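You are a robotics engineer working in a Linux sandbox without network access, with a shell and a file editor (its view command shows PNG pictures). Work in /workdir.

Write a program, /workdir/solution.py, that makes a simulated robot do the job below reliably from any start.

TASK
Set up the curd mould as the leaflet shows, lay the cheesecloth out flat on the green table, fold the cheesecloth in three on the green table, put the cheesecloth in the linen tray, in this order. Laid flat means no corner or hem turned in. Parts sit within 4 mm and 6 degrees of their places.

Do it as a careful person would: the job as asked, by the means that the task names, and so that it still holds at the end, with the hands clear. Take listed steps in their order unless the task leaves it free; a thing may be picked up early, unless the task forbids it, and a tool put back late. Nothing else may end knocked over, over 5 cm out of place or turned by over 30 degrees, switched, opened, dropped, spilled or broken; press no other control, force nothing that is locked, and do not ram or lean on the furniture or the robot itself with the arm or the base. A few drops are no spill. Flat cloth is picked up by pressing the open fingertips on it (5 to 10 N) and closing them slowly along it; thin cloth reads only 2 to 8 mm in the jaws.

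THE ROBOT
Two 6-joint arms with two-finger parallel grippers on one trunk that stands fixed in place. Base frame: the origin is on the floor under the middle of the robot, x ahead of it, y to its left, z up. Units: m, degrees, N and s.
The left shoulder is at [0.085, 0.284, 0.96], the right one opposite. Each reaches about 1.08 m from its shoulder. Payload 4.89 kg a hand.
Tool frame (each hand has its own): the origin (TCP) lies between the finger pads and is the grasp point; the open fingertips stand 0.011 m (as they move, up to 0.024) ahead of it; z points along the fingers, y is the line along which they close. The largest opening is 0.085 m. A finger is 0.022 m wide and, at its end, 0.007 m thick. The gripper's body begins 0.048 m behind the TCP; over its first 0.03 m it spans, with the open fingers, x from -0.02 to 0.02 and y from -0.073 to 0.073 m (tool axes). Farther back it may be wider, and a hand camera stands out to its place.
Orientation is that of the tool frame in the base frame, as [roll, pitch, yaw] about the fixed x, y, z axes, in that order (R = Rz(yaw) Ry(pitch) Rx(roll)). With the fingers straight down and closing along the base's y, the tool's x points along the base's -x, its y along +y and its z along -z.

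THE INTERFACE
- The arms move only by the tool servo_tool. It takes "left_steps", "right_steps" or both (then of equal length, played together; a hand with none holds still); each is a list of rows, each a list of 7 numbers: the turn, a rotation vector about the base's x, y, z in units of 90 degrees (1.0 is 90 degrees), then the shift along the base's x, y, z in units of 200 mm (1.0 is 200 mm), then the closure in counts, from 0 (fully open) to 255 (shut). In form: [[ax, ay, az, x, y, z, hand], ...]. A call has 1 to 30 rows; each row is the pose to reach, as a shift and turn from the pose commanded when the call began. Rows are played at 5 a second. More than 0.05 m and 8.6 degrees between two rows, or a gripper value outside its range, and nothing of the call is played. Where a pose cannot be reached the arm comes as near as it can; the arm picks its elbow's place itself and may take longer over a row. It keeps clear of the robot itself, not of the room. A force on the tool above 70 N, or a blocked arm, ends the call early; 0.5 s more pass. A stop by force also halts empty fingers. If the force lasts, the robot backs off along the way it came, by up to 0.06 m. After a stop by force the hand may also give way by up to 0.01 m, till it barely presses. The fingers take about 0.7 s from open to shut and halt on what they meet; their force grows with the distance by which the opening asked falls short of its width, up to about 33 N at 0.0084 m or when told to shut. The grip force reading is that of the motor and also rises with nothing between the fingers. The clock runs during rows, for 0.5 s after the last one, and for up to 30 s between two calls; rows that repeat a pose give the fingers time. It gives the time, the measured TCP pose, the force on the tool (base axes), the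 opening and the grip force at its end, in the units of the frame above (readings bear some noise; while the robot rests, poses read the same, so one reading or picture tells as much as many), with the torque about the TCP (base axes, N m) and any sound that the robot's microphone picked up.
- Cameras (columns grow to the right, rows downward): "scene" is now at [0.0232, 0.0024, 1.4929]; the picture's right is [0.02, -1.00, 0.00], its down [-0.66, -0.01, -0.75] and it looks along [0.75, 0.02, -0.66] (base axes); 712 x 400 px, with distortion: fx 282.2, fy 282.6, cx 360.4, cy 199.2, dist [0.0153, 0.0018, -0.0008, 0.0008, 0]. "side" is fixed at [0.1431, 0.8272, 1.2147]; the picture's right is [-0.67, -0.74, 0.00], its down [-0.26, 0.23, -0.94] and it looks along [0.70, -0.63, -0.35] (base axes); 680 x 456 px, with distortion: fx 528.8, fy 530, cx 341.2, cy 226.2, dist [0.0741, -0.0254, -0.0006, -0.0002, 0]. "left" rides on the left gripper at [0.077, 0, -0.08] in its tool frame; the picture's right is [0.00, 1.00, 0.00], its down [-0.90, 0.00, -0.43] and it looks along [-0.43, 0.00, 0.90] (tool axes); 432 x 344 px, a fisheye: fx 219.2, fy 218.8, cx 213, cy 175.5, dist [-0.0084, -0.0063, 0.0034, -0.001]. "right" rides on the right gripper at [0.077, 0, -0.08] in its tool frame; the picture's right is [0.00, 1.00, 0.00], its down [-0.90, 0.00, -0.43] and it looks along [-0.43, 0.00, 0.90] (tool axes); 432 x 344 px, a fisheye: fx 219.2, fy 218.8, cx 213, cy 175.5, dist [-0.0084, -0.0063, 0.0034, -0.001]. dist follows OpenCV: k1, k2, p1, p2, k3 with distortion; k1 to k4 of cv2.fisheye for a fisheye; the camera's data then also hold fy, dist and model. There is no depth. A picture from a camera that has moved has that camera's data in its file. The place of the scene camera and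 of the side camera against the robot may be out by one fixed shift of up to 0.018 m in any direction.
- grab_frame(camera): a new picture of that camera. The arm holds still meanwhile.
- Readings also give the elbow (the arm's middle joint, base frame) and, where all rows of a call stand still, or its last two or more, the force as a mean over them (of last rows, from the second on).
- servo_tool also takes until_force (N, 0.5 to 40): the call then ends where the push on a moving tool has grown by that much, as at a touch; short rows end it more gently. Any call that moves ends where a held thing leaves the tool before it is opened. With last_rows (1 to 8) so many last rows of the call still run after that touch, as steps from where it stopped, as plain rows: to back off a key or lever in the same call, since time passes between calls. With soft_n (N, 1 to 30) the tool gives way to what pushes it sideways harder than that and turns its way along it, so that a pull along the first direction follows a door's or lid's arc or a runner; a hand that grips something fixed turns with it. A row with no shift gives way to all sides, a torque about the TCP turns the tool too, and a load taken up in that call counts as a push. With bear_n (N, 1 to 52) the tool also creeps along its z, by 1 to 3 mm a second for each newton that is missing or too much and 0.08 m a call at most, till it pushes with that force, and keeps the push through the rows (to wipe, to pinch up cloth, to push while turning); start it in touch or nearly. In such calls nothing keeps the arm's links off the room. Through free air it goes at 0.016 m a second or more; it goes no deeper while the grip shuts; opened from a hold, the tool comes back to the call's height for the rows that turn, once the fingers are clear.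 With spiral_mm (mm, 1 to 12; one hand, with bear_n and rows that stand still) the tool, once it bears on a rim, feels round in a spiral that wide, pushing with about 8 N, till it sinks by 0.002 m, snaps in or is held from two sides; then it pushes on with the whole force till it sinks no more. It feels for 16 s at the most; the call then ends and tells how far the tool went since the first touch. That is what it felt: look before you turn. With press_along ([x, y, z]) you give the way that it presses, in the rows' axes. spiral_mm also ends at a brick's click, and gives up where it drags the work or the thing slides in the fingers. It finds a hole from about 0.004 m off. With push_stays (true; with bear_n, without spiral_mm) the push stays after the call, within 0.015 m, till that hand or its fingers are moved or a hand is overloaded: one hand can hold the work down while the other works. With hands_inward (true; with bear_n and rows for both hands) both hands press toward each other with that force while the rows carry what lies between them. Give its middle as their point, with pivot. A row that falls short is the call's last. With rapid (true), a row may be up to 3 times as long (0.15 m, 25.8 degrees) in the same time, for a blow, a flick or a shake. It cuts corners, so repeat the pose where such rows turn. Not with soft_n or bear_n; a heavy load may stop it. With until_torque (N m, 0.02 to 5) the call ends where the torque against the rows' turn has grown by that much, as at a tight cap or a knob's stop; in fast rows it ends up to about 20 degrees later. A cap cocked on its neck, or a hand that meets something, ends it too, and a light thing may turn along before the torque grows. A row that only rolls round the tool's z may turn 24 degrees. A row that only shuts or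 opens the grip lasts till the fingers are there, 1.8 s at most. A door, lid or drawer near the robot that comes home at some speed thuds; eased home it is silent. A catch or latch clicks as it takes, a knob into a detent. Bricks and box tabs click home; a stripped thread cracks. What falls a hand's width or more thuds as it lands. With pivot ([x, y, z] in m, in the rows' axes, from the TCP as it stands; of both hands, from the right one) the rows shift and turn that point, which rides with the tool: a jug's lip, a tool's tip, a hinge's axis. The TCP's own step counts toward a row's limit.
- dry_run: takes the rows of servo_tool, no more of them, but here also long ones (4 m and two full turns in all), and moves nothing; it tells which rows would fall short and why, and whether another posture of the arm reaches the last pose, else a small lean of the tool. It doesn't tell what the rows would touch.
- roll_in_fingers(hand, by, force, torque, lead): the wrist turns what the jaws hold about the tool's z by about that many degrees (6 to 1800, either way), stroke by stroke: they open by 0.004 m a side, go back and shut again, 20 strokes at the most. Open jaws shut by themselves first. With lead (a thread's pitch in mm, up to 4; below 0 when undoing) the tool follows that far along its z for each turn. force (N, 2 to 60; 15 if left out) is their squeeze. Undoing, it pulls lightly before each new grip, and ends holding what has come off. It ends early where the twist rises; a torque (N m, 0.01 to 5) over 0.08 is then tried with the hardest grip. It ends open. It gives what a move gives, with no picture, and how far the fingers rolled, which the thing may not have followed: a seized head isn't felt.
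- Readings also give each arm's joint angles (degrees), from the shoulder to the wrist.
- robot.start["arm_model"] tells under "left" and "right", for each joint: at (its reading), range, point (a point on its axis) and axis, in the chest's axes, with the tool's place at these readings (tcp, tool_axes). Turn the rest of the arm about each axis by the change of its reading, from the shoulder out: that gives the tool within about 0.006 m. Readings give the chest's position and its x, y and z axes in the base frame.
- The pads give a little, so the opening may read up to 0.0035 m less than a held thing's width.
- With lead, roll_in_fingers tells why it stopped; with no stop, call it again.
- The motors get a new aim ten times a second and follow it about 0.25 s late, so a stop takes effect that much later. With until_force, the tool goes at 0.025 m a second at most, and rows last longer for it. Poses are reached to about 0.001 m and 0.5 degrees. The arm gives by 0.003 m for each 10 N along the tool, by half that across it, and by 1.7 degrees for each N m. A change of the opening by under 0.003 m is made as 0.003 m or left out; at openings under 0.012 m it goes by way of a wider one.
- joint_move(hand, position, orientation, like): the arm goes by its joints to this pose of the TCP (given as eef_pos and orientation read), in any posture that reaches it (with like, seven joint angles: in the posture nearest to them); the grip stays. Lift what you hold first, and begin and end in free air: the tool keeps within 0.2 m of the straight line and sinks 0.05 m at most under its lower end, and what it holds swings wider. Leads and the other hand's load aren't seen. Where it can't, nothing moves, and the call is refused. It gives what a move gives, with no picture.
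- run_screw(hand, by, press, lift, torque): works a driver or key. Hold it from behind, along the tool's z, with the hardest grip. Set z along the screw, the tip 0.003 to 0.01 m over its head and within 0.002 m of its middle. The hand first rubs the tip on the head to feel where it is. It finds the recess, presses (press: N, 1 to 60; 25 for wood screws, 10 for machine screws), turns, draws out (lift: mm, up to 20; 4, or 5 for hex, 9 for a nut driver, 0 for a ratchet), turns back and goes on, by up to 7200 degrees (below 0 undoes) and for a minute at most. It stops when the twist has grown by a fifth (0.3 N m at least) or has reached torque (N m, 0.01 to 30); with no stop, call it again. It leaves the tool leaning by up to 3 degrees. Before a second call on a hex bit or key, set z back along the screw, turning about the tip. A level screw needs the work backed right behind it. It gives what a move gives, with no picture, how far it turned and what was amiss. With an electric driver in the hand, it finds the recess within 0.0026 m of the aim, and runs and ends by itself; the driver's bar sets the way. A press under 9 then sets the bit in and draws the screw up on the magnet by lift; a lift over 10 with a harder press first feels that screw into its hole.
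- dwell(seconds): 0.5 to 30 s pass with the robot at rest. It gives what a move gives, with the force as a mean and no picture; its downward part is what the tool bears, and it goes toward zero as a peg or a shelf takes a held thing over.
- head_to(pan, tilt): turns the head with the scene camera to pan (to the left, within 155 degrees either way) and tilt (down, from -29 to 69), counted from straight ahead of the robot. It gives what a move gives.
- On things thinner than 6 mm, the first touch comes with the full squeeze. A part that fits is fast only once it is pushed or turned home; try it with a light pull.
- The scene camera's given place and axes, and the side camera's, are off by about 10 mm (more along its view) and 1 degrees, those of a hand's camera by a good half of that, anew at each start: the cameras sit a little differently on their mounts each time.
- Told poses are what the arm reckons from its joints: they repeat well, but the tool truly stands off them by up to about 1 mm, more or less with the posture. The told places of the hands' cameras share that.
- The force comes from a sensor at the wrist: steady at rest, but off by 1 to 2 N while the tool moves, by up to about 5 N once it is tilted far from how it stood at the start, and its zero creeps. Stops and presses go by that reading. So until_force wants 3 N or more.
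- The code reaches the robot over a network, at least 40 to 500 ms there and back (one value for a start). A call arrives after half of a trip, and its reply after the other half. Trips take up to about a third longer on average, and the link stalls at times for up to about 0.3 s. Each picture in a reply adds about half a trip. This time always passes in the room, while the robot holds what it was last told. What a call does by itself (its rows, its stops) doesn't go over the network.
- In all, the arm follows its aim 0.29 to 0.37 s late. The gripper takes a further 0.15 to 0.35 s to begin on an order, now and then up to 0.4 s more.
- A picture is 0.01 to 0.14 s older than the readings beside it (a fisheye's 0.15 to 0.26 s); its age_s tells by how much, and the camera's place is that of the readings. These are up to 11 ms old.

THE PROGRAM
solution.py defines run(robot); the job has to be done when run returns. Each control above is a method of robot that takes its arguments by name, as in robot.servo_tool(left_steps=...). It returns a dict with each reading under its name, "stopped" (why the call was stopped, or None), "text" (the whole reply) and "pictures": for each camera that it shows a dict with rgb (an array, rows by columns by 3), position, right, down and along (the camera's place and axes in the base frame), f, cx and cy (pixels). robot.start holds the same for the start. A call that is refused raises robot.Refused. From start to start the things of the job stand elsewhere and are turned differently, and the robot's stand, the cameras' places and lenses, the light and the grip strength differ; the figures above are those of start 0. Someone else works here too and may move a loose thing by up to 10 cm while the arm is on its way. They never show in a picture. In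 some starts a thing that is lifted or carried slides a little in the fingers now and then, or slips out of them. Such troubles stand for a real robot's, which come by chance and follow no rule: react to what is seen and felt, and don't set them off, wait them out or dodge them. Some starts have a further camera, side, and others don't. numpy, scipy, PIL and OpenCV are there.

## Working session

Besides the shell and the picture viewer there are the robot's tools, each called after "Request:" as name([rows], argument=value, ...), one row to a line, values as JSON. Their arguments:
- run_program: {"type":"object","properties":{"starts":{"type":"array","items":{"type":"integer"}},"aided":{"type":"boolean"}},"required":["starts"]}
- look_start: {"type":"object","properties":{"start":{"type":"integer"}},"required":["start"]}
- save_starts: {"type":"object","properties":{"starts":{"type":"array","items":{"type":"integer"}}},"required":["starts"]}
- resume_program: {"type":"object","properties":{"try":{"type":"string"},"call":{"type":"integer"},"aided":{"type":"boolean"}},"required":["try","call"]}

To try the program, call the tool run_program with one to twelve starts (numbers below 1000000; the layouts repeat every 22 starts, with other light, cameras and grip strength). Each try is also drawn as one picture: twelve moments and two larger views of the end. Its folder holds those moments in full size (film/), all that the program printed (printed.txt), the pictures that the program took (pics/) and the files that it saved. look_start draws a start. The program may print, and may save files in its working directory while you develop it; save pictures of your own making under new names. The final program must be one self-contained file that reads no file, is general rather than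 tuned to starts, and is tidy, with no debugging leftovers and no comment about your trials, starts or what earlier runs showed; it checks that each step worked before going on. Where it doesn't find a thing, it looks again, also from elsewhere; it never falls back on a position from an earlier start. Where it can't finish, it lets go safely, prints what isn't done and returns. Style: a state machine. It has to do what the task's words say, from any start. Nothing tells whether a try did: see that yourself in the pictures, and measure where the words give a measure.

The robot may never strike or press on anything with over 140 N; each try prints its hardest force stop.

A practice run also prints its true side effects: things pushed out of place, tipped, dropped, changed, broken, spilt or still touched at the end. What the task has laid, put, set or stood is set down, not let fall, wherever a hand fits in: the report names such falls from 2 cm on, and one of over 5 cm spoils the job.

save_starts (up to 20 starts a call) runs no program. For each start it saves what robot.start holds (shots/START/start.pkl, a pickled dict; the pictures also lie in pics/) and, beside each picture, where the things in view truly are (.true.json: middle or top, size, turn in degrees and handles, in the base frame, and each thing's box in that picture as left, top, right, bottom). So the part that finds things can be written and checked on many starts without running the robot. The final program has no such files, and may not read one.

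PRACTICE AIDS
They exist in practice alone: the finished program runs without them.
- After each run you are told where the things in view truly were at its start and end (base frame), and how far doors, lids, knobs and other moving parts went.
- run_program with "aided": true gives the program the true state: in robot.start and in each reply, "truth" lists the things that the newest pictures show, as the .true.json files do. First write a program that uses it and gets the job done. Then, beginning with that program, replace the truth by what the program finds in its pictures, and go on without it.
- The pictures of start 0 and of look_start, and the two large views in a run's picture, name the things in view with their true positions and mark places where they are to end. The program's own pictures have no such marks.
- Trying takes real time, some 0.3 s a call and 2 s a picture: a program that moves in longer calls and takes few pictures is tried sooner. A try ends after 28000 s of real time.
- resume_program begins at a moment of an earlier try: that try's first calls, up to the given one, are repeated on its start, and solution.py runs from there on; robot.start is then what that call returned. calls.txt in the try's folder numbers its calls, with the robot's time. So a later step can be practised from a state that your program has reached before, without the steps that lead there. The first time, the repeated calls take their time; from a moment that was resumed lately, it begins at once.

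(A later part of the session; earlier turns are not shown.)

```bash
cd /workdir; cat dev/src/g1_handler* dev/src/h1_job*
```

```text
# ---------------------------------------------------------------- handling the cloth

class Pinch:
    """A hand's pose on the cloth, the way from its outer to its inner finger, and the vertex that it takes."""

    def __init__(self, pose, inward, vertex=None):
        self.pose, self.inward, self.vertex = pose, inward, vertex


class Handler:
    """Pinches the cloth up from the table and lays it down again."""

    OPENING, INSET = 0.062, 0.03
    CARRY = 0.157                        # how far the pinched ridge travels in the fold
    LAYS = {        # the fingertips' way, as distance behind the table's edge and height, when both hands lay the cloth
        'away': [(-0.04, 0.38), (-0.04, 0.14), (0.02, 0.036), (0.16, 0.03), (0.3, 0.02), (0.32, 0.008)],
        'near': [(0.4, 0.35), (0.31, 0.27), (0.22, 0.19), (0.13, 0.1), (0.07, 0.03), (0.045, 0.008)],
        'over': [(0.43, 0.34), (0.41, 0.25), (0.35, 0.19), (0.22, 0.11), (0.06, 0.04), (-0.005, 0.02), (-0.012, 0.004)],
    }

    def __init__(self, room):
        self.room, self.arms = room, room.arms
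        self.random = np.random.default_rng(0)

    def pinches(self, hand, vertex):
        """The ways in which a hand can take a vertex: closing toward it, or askew where things are in the way."""
        for skew in (0, -40, 40):
            inward = heading(bearing(vertex.inward) + skew)
            middle = vertex.xy + self.INSET * unit(inward + 0.5 * vertex.inward)
            for yaw in sorted((wrap(bearing(inward) + turn) for turn in (-90, 90)), key=abs):
                pose = Pose([*middle, self.room.floor(middle)], yaw, opening=self.OPENING)
                ends = [reaching(hand, pose.shifted(shift * inward), level=True) for shift in (0, self.OPENING / 2)]
                if None not in ends and (middle - self.OPENING / 2 * inward)[0] > self.room.edge:
                    pose = pose.but(lean=max((end.lean for end in ends), key=size))
                    if self.room.allows(hand, pose):
                        yield Pinch(pose, inward, vertex)

    def bear_on(self, poses, push):
        """Bring the hands down on the cloth till each of them bears."""
        self.room.travel({hand: pose.shifted(z=0.07) for hand, pose in poses.items()})
        self.arms.go({**{hand: pose.shifted(z=0.008) for hand, pose in poses.items()}, 'step': 0.02})
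        for _ in range(4):
            self.arms.stay(poses, 5, **push)
            if all(self.arms.force(hand)[2] > 0.55 * push['bear_n'] for hand in poses):
                break

    def pinch(self, pinches, keep_inner=True):
        """Press the open fingertips on the cloth and close them slowly. Returns the hands that hold cloth."""
        poses = {hand: pinch.pose for hand, pinch in pinches.items()}
        self.bear_on(poses, PRESS)
        shifts = {hand: pinch.inward * pinch.pose.opening / 2 * keep_inner for hand, pinch in pinches.items()}
        self.arms.go({**{hand: self.arms.pose(hand).shifted(shifts[hand]).but(opening=SHUT) for hand in poses}, 'rows': 8},
                     {'rows': 4}, **PRESS)
        with contextlib.suppress(Slipped):
            self.arms.go({**{hand: self.arms.pose(hand).shifted(z=0.025) for hand in poses}, 'step': 0.008})
        return [hand for hand in poses if self.arms.holds(hand)]

    def let_go(self, hands, outward=None):
        """Open the fingers, moving them outward meanwhile so that the inner one stays, and rise."""
        opened = {}
        for hand in hands:
            now = self.arms.pose(hand)
            wide = now.shifted(0.025 * outward[hand] if outward else (0, 0)).but(opening=0.055)
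            opened[hand] = self.room.toward(hand, now.but(opening=0.018), wide)
        self.arms.go({**opened, 'rows': 4}, {'rows': 2}, {**{hand: pose.shifted(z=0.09) for hand, pose in opened.items()}, 'step': 0.03})

    # -- one hand

    def plan_trail(self, cloth):
        """The vertex to hang the cloth by: a corner if one shows, else a point that juts out far."""
        def merit(vertex):
            return vertex.likeness + size(vertex.xy - cloth.middle) - 3 * vertex.height + self.random.uniform(0, 0.1)

        spare = [Vertex(cloth.middle + 0.03 * heading(way), [-heading(way)] * 2, 0.0) for way in (180, 135, 225, 90)]
        for vertex in sorted(cloth.vertices, key=merit, reverse=True) + spare:
            for hand in sorted(HANDS, key=lambda hand: size(vertex.xy - shoulder(hand)[:2])):
                for pinch in self.pinches(hand, vertex):
                    return {hand: pinch}
        raise Missing('a way to reach the cheesecloth')

    def trail(self, hand):
        """Let the cloth hang out from one hand, and lay it down the lane from far to near."""
        room, now = self.room, self.arms.pose(hand)
        middle, side = np.mean(room.lane()), SIDE[hand]
        yaw = float(np.clip(now.yaw, -90, 90))
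        high = room.level + 0.46
        near = Pose([room.edge + 0.05, middle - 0.05 * side, room.level + 0.01], yaw, opening=SHUT)
        far = next(pose for ahead in np.arange(0.44, 0.1, -0.02)
                   if (pose := reaching(hand, Pose([room.edge + ahead, middle + 0.06 * side, high], yaw, opening=SHUT))))
        near = reaching(hand, near)
        rise = [reaching(hand, now.but(lean=(0, 0)).at_height(z)) for z in np.linspace(now.tip[2], high, 4)[1:]]
        self.arms.go(*({hand: pose} for pose in rise if pose), {hand: far}, {'rows': 3})
        way = [reaching(hand, far.toward(near, share).but(lean=(0, 0))) for share in np.linspace(0, 1, 7)[1:]]
        self.arms.go(*({hand: pose, 'step': 0.03} for pose in way))
        self.let_go([hand], {hand: np.array([-0.5, 0])})

    # -- two hands

    def laying(self, hand, x, half_span, height, yaw):
        tip = [self.room.edge + x, np.mean(self.room.lane()) + SIDE[hand] * half_span, self.room.level + height]
        return reaching(hand, Pose(tip, yaw, opening=SHUT))

    def plan_pair(self, vertices, overhang=False):
        """How both hands take these vertices and lay the cloth so that the corners needn't be twisted.
        Returns the pinches, the yaws for laying and the name of the lay; or None."""
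        turn = wrap(90 - bearing(vertices['left'].xy - vertices['right'].xy))
        if abs(turn) > 115:
            return None
        turned = {hand: bearing(vertex.inward) + turn for hand, vertex in vertices.items()}
        lay = 'away' if sum(heading(way)[0] for way in turned.values()) < 0.3 else 'over' if overhang else 'near'
        options = {}
        for hand, vertex in vertices.items():
            natural = -SIDE[hand] * (135 if lay == 'away' else 45)
            twist = turn + wrap(natural - turned[hand])
            options[hand] = [(pinch, pinch.pose.yaw + twist) for pinch in self.pinches(hand, vertex) if all(
                self.room.allows(hand, self.laying(hand, x, 0.13, height, pinch.pose.yaw + twist))
                for x, height in self.LAYS[lay])]
        for (left, left_yaw), (right, right_yaw) in itertools.product(options['left'], options['right']):
            pinches, yaws = {'left': left, 'right': right}, {'left': left_yaw, 'right': right_yaw}
            shut = kept_apart({hand: pinch.pose.shifted(self.OPENING / 2 * pinch.inward) for hand, pinch in pinches.items()}, True)
            if shut is None or None in self.lifting(shut, yaws):
                continue
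            poses = {hand: pinch.pose.but(lean=shut[hand].lean) for hand, pinch in pinches.items()}
            if all(self.room.allows(*entry) for entry in poses.items()) and gap_along(self.room.route(poses)) > 0.012:
                return {hand: Pinch(poses[hand], pinch.inward, pinch.vertex) for hand, pinch in pinches.items()}, yaws, lay
        return None

    def lifting(self, poses, yaws):
        """The way from where both hands hold the cloth to where it hangs between them over the lane."""
        left, right = poses['left'].tip, poses['right'].tip
        start = np.r_[(left + right) / 2, bearing(left - right), size(left - right) / 2]
        end = np.r_[self.room.edge + 0.17, np.mean(self.room.lane()), self.room.level + 0.38, 90, min(start[4], 0.12)]
        end[3] = start[3] + wrap(end[3] - start[3])
        way = []
        for rise, share in ((0.3, 0), (0.5, 0.15), (0.7, 0.35), (0.9, 0.6), (1, 0.8), (1, 1)):
            x, y, z, angle, half = start + (end - start) * [share, share, rise, share, share]
            upright = {hand: Pose([*([x, y] + SIDE[hand] * half * heading(angle)), z],
                                  pose.yaw + (yaws[hand] - pose.yaw) * share, opening=SHUT) for hand, pose in poses.items()}
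            way.append(kept_apart({hand: reaching(hand, pose) or pose for hand, pose in upright.items()}))
        return way

    def hem_merit(self, ends):
        """A side is the likelier to be a true hem the longer it is and the more its ends look like corners."""
        left, right = ends.values()
        far = (left.inward + right.inward)[0] < -0.5
        return (min(size(left.xy - right.xy), 0.3) + 0.02 * (left.likeness + right.likeness - far)
                + self.random.uniform(0, 0.03))

    def plan_spread(self, cloth):
        """The pair of vertices most likely to be the two ends of a hem, and its plan; or None.
        A sheet is taken by a side, which is laid over the table's edge, where its corners hang out."""
        if cloth.is_sheet(0.5):
            for ends in sorted(cloth.hems(), key=self.hem_merit, reverse=True):
                if size(ends['left'].xy - ends['right'].xy) > 0.2 and (plan := self.plan_pair(ends, cloth.is_sheet(0.66))):
                    return plan
        ranked = []
        for left, right in itertools.permutations(cloth.vertices, 2):
            span = size(left.xy - right.xy)
            if 0.14 < span < CLOTH + 0.012 and max(left.likeness, right.likeness) > 0.25:
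                line = unit(right.xy - left.xy)
                facing = max(arm @ line for arm in left.arms) + max(-arm @ line for arm in right.arms)
                merit = (left.likeness + 0.1) * (right.likeness + 0.1) * (0.2 + span) * (2.2 + facing)
                outward = left_of(line) @ (left.inward + right.inward) < 0.3
                ranked.append((merit * (1.0 if outward else 0.7) * self.random.uniform(0.85, 1), left, right))
        for _, left, right in sorted(ranked, key=lambda entry: -entry[0])[:12]:
            if plan := self.plan_pair({'left': left, 'right': right}):
                return plan
        return None

    def spread(self, yaws, lay):
        """Lift the cloth with both hands, draw it taut and lay it along the lane. Returns whether it was laid."""
        self.arms.go(*filter(None, self.lifting({hand: self.arms.pose(hand) for hand in HANDS}, yaws)), {'rows': 2})
        if not all(map(self.arms.holds, HANDS)):
            return False
        apart = {hand: self.laying(hand, 0.17, 0.165, 0.38, yaws[hand]) for hand in HANDS}
        self.arms.go({**apart, 'step': 0.004}, until_force=3)
        if not all(map(self.arms.holds, HANDS)):
            return False
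        half = min((self.arms.pose('left').tip - self.arms.pose('right').tip)[1], np.ptp(self.room.lane()) - 0.06) / 2 - 0.002
        legs = [{hand: self.laying(hand, x, half, height, yaws[hand]) for hand in HANDS} for x, height in self.LAYS[lay]]
        self.arms.go(*legs[:2], *({**leg, 'step': 0.03} for leg in legs[2:-1]), {**legs[-1], 'step': 0.01})
        self.let_go(HANDS, {hand: heading(SIDE[hand] * (45 if lay == 'away' else 135)) for hand in HANDS})
        return True

    def plan_slide(self, cloth):
        """The poses on its far corners from which and to which the sheet is drawn, to lie square in the lane; or None."""
        room = self.room
        middle, along, length, _ = cloth.frame()
        for inset in (0.03, 0.06):
            starts, aims = {}, {}
            for hand, corner in cloth.hem(far=True).items():
                spot, yaw = corner.xy + inset * corner.inward, wrap(bearing(corner.inward) + 90, 180)
                ahead, aside = (spot - middle) @ along - length / 2, (spot - middle) @ left_of(along)
                aim = [room.edge + CLOTH + 0.03 + ahead, np.mean(room.lane()) + aside]
                starts[hand], aims[hand] = (reaching(hand, Pose([*xy, room.level], turned, opening=0.04), level=True)
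                                            for xy, turned in ((spot, yaw), (aim, yaw - bearing(along))))
            ends = [None not in poses.values() and kept_apart(poses, level=True) for poses in (starts, aims)]
            if all(ends) and all(room.allows(hand, ends[0][hand].toward(ends[1][hand], share))
                                 for hand in HANDS for share in np.linspace(0, 1, 8)):
                return ends
        return None

    def slide(self, starts, aims):
        """Press lightly on the sheet and draw it over the table."""
        self.bear_on(starts, STROKE)
        self.arms.go({**{hand: aims[hand].at_height(self.arms.pose(hand).tip[2]) for hand in HANDS}, 'step': 0.012}, **STROKE)
        self.arms.go({hand: self.arms.pose(hand).shifted(z=0.06) for hand in HANDS})

    def give_up(self):
        """Lay down whatever cloth the hands still hold."""
        holding = {hand: self.arms.pose(hand) for hand in HANDS if self.arms.holds(hand)}
        if any(pose.tip[2] > self.room.level + 0.1 for pose in holding.values()):
            self.drop_to_one(max(holding, key=lambda hand: holding[hand].tip[2]))
        elif holding:
            self.arms.go({**{hand: self.room.toward(hand, pose, pose.at_height(self.room.level + 0.015))
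                             for hand, pose in holding.items()}, 'step': 0.015})
            self.let_go(list(holding))

    def drop_to_one(self, keep):
        """Go on with one hand: the other lets go, and the cloth is trailed down."""
        other = OTHER[keep]
        now = self.arms.pose(other).but(opening=OPEN)
        self.arms.go({other: now, 'rows': 3}, {other: now.shifted(z=0.06)})
        self.room.travel({other: self.room.rest(other)})
        self.trail(keep)

    # -- folding

    def fold(self, cloth):
        """Pinch up a ridge along the third line and carry it over toward the hem on the tray's side.
        The cloth under it doubles back, and lies in three layers. Returns whether both hands had the ridge."""
        hems = [cloth.hem(far) for far in (False, True)]
        along = unit(sum(corner.xy for corner in hems[1].values()) - sum(corner.xy for corner in hems[0].values()))
        ways = [unit(hem['right'].xy - hem['left'].xy) for hem in hems]
        spots = [hem['right'].xy - way * CLOTH * 2 / 3 + along * inset for hem, way, inset in zip(hems, ways, (0.02, -0.02))]
        plans = []
        for hands in (HANDS, HANDS[::-1]):
            arc = [{hand: reaching(hand, Pose([*(spot + way * self.CARRY / 2 * (1 - np.cos(a)) + along * slack * (a > 0)),
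                                               self.room.level + (0.065 * np.sin(a) + 0.004 + 0.012 * a / np.pi) * (a > 0)],
                                              bearing(way) + 90, opening=SHUT), level=a == 0)
                    for hand, spot, way, slack in zip(hands, spots, ways, (0.002, -0.002))} for a in np.linspace(0, np.pi, 13)]
            if all(None not in poses.values() for poses in arc) and None not in (arc := [kept_apart(poses) for poses in arc]):
                plans.append(arc)
        if not plans:
            raise Missing('a way to fold the cheesecloth')
        arc = min(plans, key=lambda arc: max(size(pose.lean) for poses in arc for pose in poses.values()))
        held = self.pinch({hand: Pinch(pose.but(opening=0.067), ways[0]) for hand, pose in arc[0].items()}, keep_inner=False)
        if len(held) == 2:
            self.arms.go(*arc[2:])
        self.let_go(HANDS)
        return len(held) == 2

    def take_strip(self, cloth):
        """Pinch the folded strip's left edge near both ends. Returns whether both hands hold it."""
        middle, along, length, width = cloth.frame()
        inward = -left_of(along)
        edge = middle + inward * (0.03 - width / 2)
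        poses = {hand: reaching(hand, Pose([*(edge - SIDE[hand] * (length / 2 - 0.022) * along), self.room.level],
                                           bearing(along), opening=0.084), level=True) for hand in HANDS}
        if None in poses.values() or not (poses := kept_apart(poses)):
            raise Missing('a way to take the folded cheesecloth')
        return len(self.pinch({hand: Pinch(pose, inward) for hand, pose in poses.items()})) == 2

    def over_tray(self, span, aside, height):
        """Both hands over the tray, so far to the left of its middle, with the fingers leaning right; or None."""
        tray = self.room.things['tray']
        along = heading(wrap(tray.yaw, 180))
        middle = tray.xy + aside * left_of(along) - 0.01 * along
        poses = {hand: reaching(hand, Pose([*(middle - SIDE[hand] * span / 2 * along), self.room.floor(middle) + height],
                                           bearing(along), -30 * left_of(along), SHUT)) for hand in HANDS}
        if all(self.room.allows(hand, pose) and size(pose.lean) < 57 for hand, pose in poses.items()):
            return kept_apart(poses)
        return None

    def lay_in_tray(self):
        """Carry the strip over the rim and lay it down from right to left, so that its lower edge trails."""
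        span = size(self.arms.pose('left').tip - self.arms.pose('right').tip) - 0.001
        for first, low in itertools.product(np.arange(-0.06, 0.04, 0.005), (0.018, 0.024, 0.03)):
            last = np.clip(0.052, first + 0.06, first + 0.088)
            way = [self.over_tray(span, first + share * (last - first), height)
                   for share, height in ((0, 0.135), (0, 0.09), (0.5, 0.062), (1, low))]
            if None not in way:
                break
        else:
            raise Missing('a way to reach the tray')
        self.arms.go({**{hand: self.arms.pose(hand).at_height(self.room.level + 0.15) for hand in HANDS}, 'step': 0.025},
                     {**way[0], 'step': 0.03}, {'rows': 2}, *({**poses, 'step': 0.012} for poses in way[1:]))
        opened = {hand: pose.but(tip=pose.tip - pose.turn.apply([0, 0.014, 0]), opening=0.028) for hand, pose in way[-1].items()}
        drawn = {hand: pose.but(tip=pose.tip - 0.04 * pose.along) for hand, pose in opened.items()}
        self.arms.go({**opened, 'rows': 4}, {'rows': 2}, {**drawn, 'step': 0.01},
                     {hand: pose.shifted(z=0.08) for hand, pose in drawn.items()})

# ---------------------------------------------------------------- the job

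class Job:
    """The state machine. Each state is a method that returns the next state's name."""

    VISITS = {'survey': 3, 'check_mould': 24, 'check_cloth': 110, 'recover': 20}
    CLOTH_STEPS = ['the cheesecloth laid flat', 'the cheesecloth folded in three', 'the cheesecloth in the tray']

    def __init__(self, robot):
        self.arms = Arms(robot)
        self.room = Room(self.arms)
        self.fitter, self.handler = Fitter(self.room), Handler(self.room)
        self.mould_set = False
        self.done = 0                    # how many of the cloth's steps hold
        self.part = self.cloth = self.plan = None
        self.shares = []                 # how open the cloth lay before each try to spread it
        self.near_misses = 0             # how often it lay open but for a corner
        self.slides = 0                  # how often it was slid since it was last laid

    def survey(self):
        starts = {hand: self.arms.pose(hand) for hand in HANDS}
        self.arms.go({hand: pose.shifted([0, np.clip(pose.tip[1], -0.42, 0.42) - pose.tip[1]]) for hand, pose in starts.items()})
        self.room.feel_level()
        self.room.calibrate('tray')
        self.room.travel({'right': self.room.rest('right')})
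        self.room.measure_table(self.room.calibrate('board'))
        self.room.find('follower')
        return 'check_mould'

    def check_mould(self):
        self.mould_set = False
        picture, mould = self.fitter.look_at_seat()
        if mould is None or size(mould.xy - self.room.things['board'].xy) > 0.0035:
            self.part = mould or self.room.find('mould')
            return 'fit_part'
        if not self.fitter.covered(picture, mould):
            self.part = self.room.find('follower')
            return 'fit_part'
        self.mould_set = True
        return 'finish' if self.done == 3 else 'check_cloth'

    def fit_part(self):
        if self.fitter.take(self.part):
            self.fitter.set_into(self.part.kind)
        return 'check_mould'

    def check_cloth(self):
        self.done = 0
        self.cloth = self.room.look_at_cloth()
        return 'choose_move'

    def choose_move(self):
        cloth = self.cloth
        if self.room.on_free_table(cloth):
            if cloth.lies_flat(slack=np.clip(0.002 * (self.near_misses - 6), 0, 0.02)):
                self.done = 1
                return 'fold'
            self.near_misses += cloth.share > 0.93
        elif self.slides < 2 and cloth.is_sheet(0.9 if self.slides else 0.55) and (plan := self.handler.plan_slide(cloth)):
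            self.plan = plan
            return 'slide'
        self.slides = 0
        self.shares.append(cloth.share)
        stuck = len(self.shares) > 3 and max(self.shares[-3:]) < min(self.shares[-4] + 0.05, 0.8)
        self.plan = None if stuck else self.handler.plan_spread(cloth)
        return 'spread' if self.plan else 'trail'

    def trail(self):
        self.shares.clear()
        pinches = self.handler.plan_trail(self.cloth)
        hand, = pinches
        self.room.travel({OTHER[hand]: self.room.rest(OTHER[hand])})
        if self.handler.pinch(pinches):
            self.handler.trail(hand)
        else:
            self.handler.let_go([hand])
        return 'check_cloth'

    def spread(self):
        pinches, yaws, lay = self.plan
        if len(self.handler.pinch(pinches)) < 2:
            self.handler.let_go(HANDS)
        elif not self.handler.spread(yaws, lay):
            self.handler.give_up()
        return 'check_cloth'

    def slide(self):
        self.slides += 1
        self.handler.slide(*self.plan)
        return 'check_cloth'

    def fold(self):
        self.shares.clear()
        self.slides = 0
        return 'check_fold' if self.handler.fold(self.cloth) else 'check_cloth'

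    def check_fold(self):
        self.done = 0
        self.cloth = self.room.look_at_cloth()
        if not self.cloth.lies_folded(fill=0.86):
            return 'choose_move'
        self.done = 2
        return 'stow'

    def stow(self):
        self.room.travel({'left': self.room.rest('left')})
        self.room.find('tray')
        if not self.handler.take_strip(self.cloth):
            self.handler.let_go(HANDS)
            return 'check_fold'
        self.handler.lay_in_tray()
        return 'check_tray'

    def check_tray(self):
        self.cloth = cloth = self.room.look_in_tray()
        if not (cloth.found and cloth.lies_folded(fill=0.78) and np.percentile(self.room.inside_tray(cloth.points), 1) > -0.003):
            self.done = 0
            return 'choose_move' if cloth.found else 'check_cloth'
        self.done = 3
        self.room.travel({'right': self.room.rest('right')})
        return 'check_mould'

    def recover(self):
        """After a stop, a slip or a vain search: set down what the hands hold and look again."""
        self.set_down()
        if self.room.edge is None:
            return 'survey'
        return 'check_cloth' if self.mould_set else 'check_mould'

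    def set_down(self):
        if self.mould_set:
            self.handler.give_up()
        elif self.part:
            self.fitter.put_down(self.part.kind)
        self.room.travel({hand: self.room.rest(hand) for hand in HANDS})

    def finish(self):
        for step in ['the curd mould set up'] * (not self.mould_set) + self.CLOTH_STEPS[self.done:]:
            print('Not done:', step)
        self.set_down()

    def run(self, state='survey'):
        visits = collections.Counter()
        while state:
            visits[state] += 1
            if visits[state] > self.VISITS.get(state, 99):
                state = 'finish'
            try:
                state = getattr(self, state)()
            except (Blocked, Missing, self.arms.robot.Refused) as trouble:
                print(f'Trouble in {state}: {trouble}')
                state = None if state == 'finish' else 'recover'


def run(robot):
    Job(robot).run()
```

```bash
cd /workdir; cat dev/hooks.py dev/build.py dev/x9.py dev/looks.py dev/ed.py dev/load.py
```

```text
# ======== development hooks
import os, time, pickle, json, traceback
np.set_printoptions(precision=3, suppress=True, linewidth=200)
_LOG = open('log.txt', 'w'); _T0 = time.time(); _N = [0]; START = int(os.getcwd().split('start')[-1])
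def note(*a): print(*a, file=_LOG, flush=True)
_TRUTH = {}
def _truth(o):
    for t in o.get('truth', []): _TRUTH[t['name']] = t
class _Robot:
    def __init__(s, r): s._r = r; s.start = r.start; s.Refused = r.Refused; _truth(r.start)
    def __getattr__(s, name):
        f = getattr(s._r, name)
        def call(**k):
            o = f(**k); _N[0] += 1; _truth(o)
            if name == 'servo_tool':
                hs = [h for h in HANDS if h + '_steps' in k]
                note('#%d t=%.0f r=%.0f' % (_N[0], o['time_s'], time.time() - _T0), 'n%d' % len(k[hs[0] + '_steps']), ','.join(x for x in k if 'steps' not in x and x != 'press_along'),
                     *['%s %s F%s w%.4f g%.0f' % (h[0].upper(), o[h + '_eef_pos'], o[h + '_wrist_force'], o[h + '_width'], o[h + '_grip_force']) for h in hs], o['stopped'] or '', *[v for x, v in o.items() if 'out of reach' in x])
            elif name == 'grab_frame':
                fn = sorted(f for f in os.listdir('pics') if f.endswith('png'))[-1] if os.path.isdir('pics') else ''
                _PICS.append(fn)
            return o
        return call
_PICS = []
_NAMES = {'board': 'draining board', 'mould': 'white curd mould', 'follower': 'wooden follower', 'tray': 'linen tray'}
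def _err(th):
    t = _TRUTH.get(_NAMES[th.kind])
    if not t: return '%s %s seen %.2f' % (th.kind, th.foot, th.seen)
    c = th.placed([0, 0, TOPS[th.kind] / 2])
    return '%s err %s tilt %.1f/%s seen %.2f' % (th.kind, np.round((c - t['centre']) * 1000, 1), th.tilt, t.get('tilt'), th.seen)
def _wrap(cls, name, after=None, before=None):
    f = getattr(cls, name)
    def g(s, *a, **k):
        if before: before(s, *a, **k)
        r = f(s, *a, **k)
        if after: after(s, r, *a, **k)
        return r
    setattr(cls, name, g)
_wrap(Room, 'refit', lambda s, r, *a: note('   refit', _PICS[-1], _err(r)))
_wrap(Room, 'find', lambda s, r, *a: note('   found', _PICS[-1], _err(r)))
_wrap(Room, 'find_propped', lambda s, r, *a: _SUM.append('propped'))
_wrap(Room, 'calibrate', lambda s, r, k: note('   calib', _err(s.things[k]), np.degrees(s.mounts[WATCHER[k]][:3]), s.mounts[WATCHER[k]][3:] * 1000, s.level))
_wrap(Room, 'measure_table', lambda s, r, *a: note('   table', s.edge, s.end, s.lane(), [(x.xy - x.half) for x in s.leaflet[::3]]))
_LOOKS = []; _SUM = []
def _vs(v):
    t = _LOOKS[-1]['truth'] if _LOOKS else None; k = ''
    if t:
        d = size(np.array(t['own_corners'])[:, :2] - v.xy)
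        k = ''.join('c%d' % i for i in np.flatnonzero(d < 0.025))
    return '%s(%.2f,%.2f h%.0f a%.0f l%.2f)' % (k, *v.xy, v.height * 1000, v.angle, v.likeness)
def _look(s, c, stations, y, z):
    if not c.found: note('   NOTHING'); return
    t = _TRUTH.get('cheesecloth'); n = len(c.sights)
    _LOOKS.append(dict(pics=_PICS[-n:], truth=t, call=_N[0], y=float(y), z=float(z), room={k: v for k, v in vars(s).items() if k != 'arms'}))
    note('   LOOK', len(_LOOKS) - 1, _PICS[-n], 'area %.2f' % (c.area / CLOTH ** 2), c.sides, 'fill %.2f' % (c.area / c.sides.prod()), 'flat', c.lies_flat(), np.int32([1000 * size(q.xy - c.middle) for q in c.corners()]), 'folded', c.lies_folded(0.86), t and (t['lies_open'], t['top_z'], t['own_corners']), *[_vs(v) for v in c.vertices if v.likeness > 0.1])
    _SUM.append('%d' % round(100 * c.share) + ('(%dx%d)' % tuple(sorted(c.sides * 1000)) if _SUM and _SUM[-1] in ('F', 'S') else ''))
    pickle.dump(_plain(_LOOKS), open('looks.pkl', 'wb'))
def _plain(x):
    if isinstance(x, Thing): return ('Thing', x.kind, x.foot.tolist(), x.turn.as_rotvec().tolist())
    if isinstance(x, Solid): return ('Solid', x.xy.tolist(), float(x.top), x.half.tolist())
    if isinstance(x, dict): return {k: _plain(v) for k, v in x.items()}
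    if isinstance(x, list): return [_plain(v) for v in x]
    if isinstance(x, np.ndarray): return ('array', x.tolist())
    if isinstance(x, np.generic): return x.item()
    return x
def _unplain(x):
    if isinstance(x, tuple) and x[0] == 'Thing': return Thing(x[1], x[2], Rot.from_rotvec(x[3]))
    if isinstance(x, tuple) and x[0] == 'Solid': return Solid(*x[1:])
    if isinstance(x, tuple) and x[0] == 'array': return np.array(x[1])
    if isinstance(x, dict): return {k: _unplain(v) for k, v in x.items()}
    if isinstance(x, list): return [_unplain(v) for v in x]
    return x
_wrap(Room, 'look_from', _look)
def _pinched(s, r, pinches, **k):
    note('   PINCH', r, *['%s %s yaw %.0f lean %.0f %s' % (h, p.pose.tip[:2], p.pose.yaw, size(p.pose.lean), _vs(p.vertex) if p.vertex else '') for h, p in pinches.items()])
    _SUM.append('[' + ' '.join((_vs(p.vertex).split('(')[0] or 'x' if p.vertex else '') + ('+' if h in r else '-') for h, p in pinches.items()) + ']')
    if _LOOKS: _LOOKS[-1]['pinch'] = [[h, p.pose.tip[:2].tolist(), p.inward.tolist(), h in r] for h, p in pinches.items()]; pickle.dump(_plain(_LOOKS), open('looks.pkl', 'wb'))
_wrap(Handler, 'pinch', _pinched)
_wrap(Handler, 'spread', lambda s, r, yaws, lay: (note('   SPREAD', r, lay), _SUM.append({'away': 'E', 'near': 'N', 'over': 'O'}[lay] if r else 'fail')))
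_wrap(Handler, 'slide', lambda s, r, *a: _SUM.append('>'))
_wrap(Handler, 'fold', lambda s, r, c: _SUM.append('F'))
_wrap(Handler, 'lay_in_tray', lambda s, r, *a: _SUM.append('S'))
_wrap(Job, 'recover', before=lambda s: _SUM.append('!'))
_wrap(Handler, 'trail', lambda s, r, h: _SUM.append('T'))
_wrap(Fitter, 'take', lambda s, r, t: _SUM.append(t.kind[0] + ('+' if r else '-')))
_wrap(Fitter, 'set_into', lambda s, r, k: _SUM.append('in' if r else 'NOTIN'))
for _s in [n for n, f in vars(Job).items() if callable(f) and n not in ('__init__', 'run')]:
    _wrap(Job, _s, before=lambda s, *a, _s=_s: note('==', _s))
RESUME = None
def dev_job(robot):
    job = Job(_Robot(robot))
    if RESUME:
        vars(job.room).update(_unplain(RESUME['room'])); _N[0] = RESUME['call']
    return job
def main(job):
    if RESUME: job.mould_set = True
    job.run('check_cloth' if RESUME else 'survey')
def run(robot):
    job = dev_job(robot)
    try: main(job)
    except Exception as e:
        note(traceback.format_exc()); _SUM.append('EXC ' + repr(e)[:80])
    note('SUM', *_SUM); print(*_SUM, '| done', job.done, 'real %.0f' % (time.time() - _T0))
"""build.py [final | extra.py ...] [RUN:look]"""
import sys,glob,pickle
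s=''.join(open(f).read()+'\n' for f in sorted(glob.glob('/workdir/dev/src/*.py'))).rstrip()+'\n'
if sys.argv[1:]!=['final']:
    s+=open('/workdir/dev/hooks.py').read()
    for a in sys.argv[1:]:
        if ':' in a:
            r,k=a.split(':'); L=pickle.load(open(f'/workdir/runs/{r}/looks.pkl','rb'))[int(k)]
            s+='\nif START == %s: RESUME = %r\n'%(r.split('start')[1],{'room':L['room'],'call':L['call']}); print(r,'call',L['call'])
        else: s+='\n'+open('/workdir/dev/'+a).read()
compile(s,'solution.py','exec'); open('/workdir/solution.py','w').write(s)
_R = np.random.default_rng(START); _carry = Fitter.carry; _left = {'mould': 2, 'follower': 2}
def carry(self, base):
    _carry(self, base)
    thing = self.held(); k = thing.kind
    if _left[k] and base.kind != k and (k == 'mould' or START % 2 == 0 or _left[k] < 2 or True):
        _left[k] -= 1
        way = unit(self.room.things[k].xy - base.xy); way = heading(bearing(way) + _R.uniform(-40, 40))
        r = _R.uniform(0.012, 0.1) if k == 'mould' else _R.uniform(0.045, 0.11)
        self.arms.go({'left': self.arms.pose('left').shifted(way * r)})
        self.arms.go({'left': self.arms.pose('left').but(opening=self.arms.width('left') + 0.012), 'rows': 3}, {'rows': 3})
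        self.arms.picture('left'); t = _TRUTH[_NAMES[k]]
        _SUM.append('DROP(%s r%d z%d t%s)' % (k[0], r * 1000, 1000 * t['centre'][2] - 740, t['tilt'])); note(_SUM[-1], _PICS[-1], t)
        self.arms.openings['left'] = SHUT
        raise Slipped('test')
Fitter.carry = carry
Job.check_cloth = lambda job: 'finish'
"""looks.py RUN:idx,idx ... [size] [per]  -> v/a.png"""
exec(open('/workdir/dev/load.py').read())
_h=open('/workdir/dev/hooks.py').read(); exec(_h[_h.index('def _unplain'):_h.index("_wrap(Room, 'look_from'")])
def get(run,k):
    L=_unplain(pickle.load(open(f'/workdir/runs/{run}/looks.pkl','rb'))[k])
    room=Room.__new__(Room); vars(room).update(L['room'])
    return L,room
def nlooks(run): return len(pickle.load(open(f'/workdir/runs/{run}/looks.pkl','rb')))
def views(run,L,room): return [View(load(f'/workdir/runs/{run}/pics/{p}'),room.mounts[p[4:-4]]) for p in L['pics']]
def cloth_of(run,k):
    L,room=get(run,k); middle=L.get('y',np.mean(room.lane()))
    chart=Chart(room.edge-0.03,room.edge+0.55,middle-0.36,middle+0.36,L.get('z',room.level)+0.001,0.00125)
    S=[]
    for v in views(run,L,room):
        room.view=lambda h,v=v:v; S.append(room.sight(None,chart))
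    return L,room,Cloth(S)
def top(run,L,room,c,half,px):
    ch=Chart(c[0]-half,c[0]+half,c[1]-half,c[1]+half,L.get('z',room.level)+0.001,2*half/px); best=np.full(ch.xy.shape[:2],-1e9); im=np.zeros(best.shape+(3,))
    for v in views(run,L,room):
        col,seen=v.sample(ch.points); r=ch.points-v.place; q=np.where(seen,-size(r)**2/-r[...,2],-1e9); m=q>best; im[m]=col[m]; best[m]=q[m]
    return ch,np.clip(im,0,255).astype(np.uint8)[::-1,::-1,::-1].copy()
def tile(run,k,px=400,half=0.22,marks=True):
    L,room=get(run,k); t=L['truth'] or dict(centre=cloth_of(run,k)[2].middle,own_corners=[],lies_open=0,top_z=0.74); c=np.array(t['centre'][:2]); ch,im=top(run,L,room,c,half,px); im=cv2.resize(im,(px,px))
    P=lambda xy:(int(round((c[1]+half-xy[1])/ch.step-1)),int(round((c[0]+half-xy[0])/ch.step-1)))
    for i,q in enumerate(t['own_corners']):
        cv2.circle(im,P(q),3,(0,0,255),1); cv2.putText(im,'%d:%d'%(i,round(1000*q[2]-740)),P(q),0,0.35,(0,0,255))
    for h,xy,inw,ok in L.get('pinch',[]):
        cv2.line(im,P(np.array(xy)-0.031*np.array(inw)),P(np.array(xy)+0.031*np.array(inw)),(0,200,255) if ok else (0,0,0),1)
    cv2.putText(im,'%s:%d %d%% z%d'%(run[4:].replace('start',''),k,100*t['lies_open'],1000*t['top_z']-740),(3,14),0,0.45,(0,255,255))
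    return im
def montage(T,per):
    T=T+[np.zeros_like(T[0])]*(-len(T)%per); cv2.imwrite('/workdir/v/a.png',np.vstack([np.hstack(T[i:i+per]) for i in range(0,len(T),per)]))
if __name__=='__main__':
    n=[int(a) for a in sys.argv[1:] if a.isdigit()]+[400,4][len([a for a in sys.argv[1:] if a.isdigit()]):]
    T=[]
    for a in sys.argv[1:]:
        if ':' in a:
            r,ks=a.split(':'); T+=[tile(r,int(k),n[0]) for k in (ks.split(',') if ks else range(nlooks(r)))]
    montage(T,n[1])
def sub(f,a,b,n=1):
    s=open('/workdir/dev/src/'+f).read(); assert s.count(a)>=1,(f,a); open('/workdir/dev/src/'+f,'w').write(s.replace(a,b,n))
def cut(f,a,b,new):
    s=open('/workdir/dev/src/'+f).read(); i=s.index(a); j=s.index(b,i) if b else len(s); open('/workdir/dev/src/'+f,'w').write(s[:i]+new+s[j:])
import glob,sys,json,pickle,time,os
sys.path.insert(0,'/workdir/dev')
from cam import load
for _f in sorted(glob.glob('/workdir/dev/src/*.py')): exec(compile(open(_f).read(),_f,'exec'))
_load=load
def load(f):
    d=_load(f); d['rgb']=balanced(d['rgb'],table_tint(d['rgb'])); return d
np.set_printoptions(precision=2,suppress=True,linewidth=170)
NAMES={'board':'draining board','mould':'white curd mould','follower':'wooden follower','tray':'cheese tray'}
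def true_things(s):
    T={}
    for f in glob.glob(f'/workdir/shots/{s%22}/pics/*.true.json'):
        for t in json.load(open(f))['things']: T[t['name']]=t
    out={}
    for k,n in NAMES.items():
        if n in T:
            t=T[n]; c=t.get('centre') or t['top']
            out[k]=Thing(k,[c[0],c[1],0.74],Rot.from_euler('z',t['yaw']+(90 if k=='tray' else 0),degrees=True))
    return out
```

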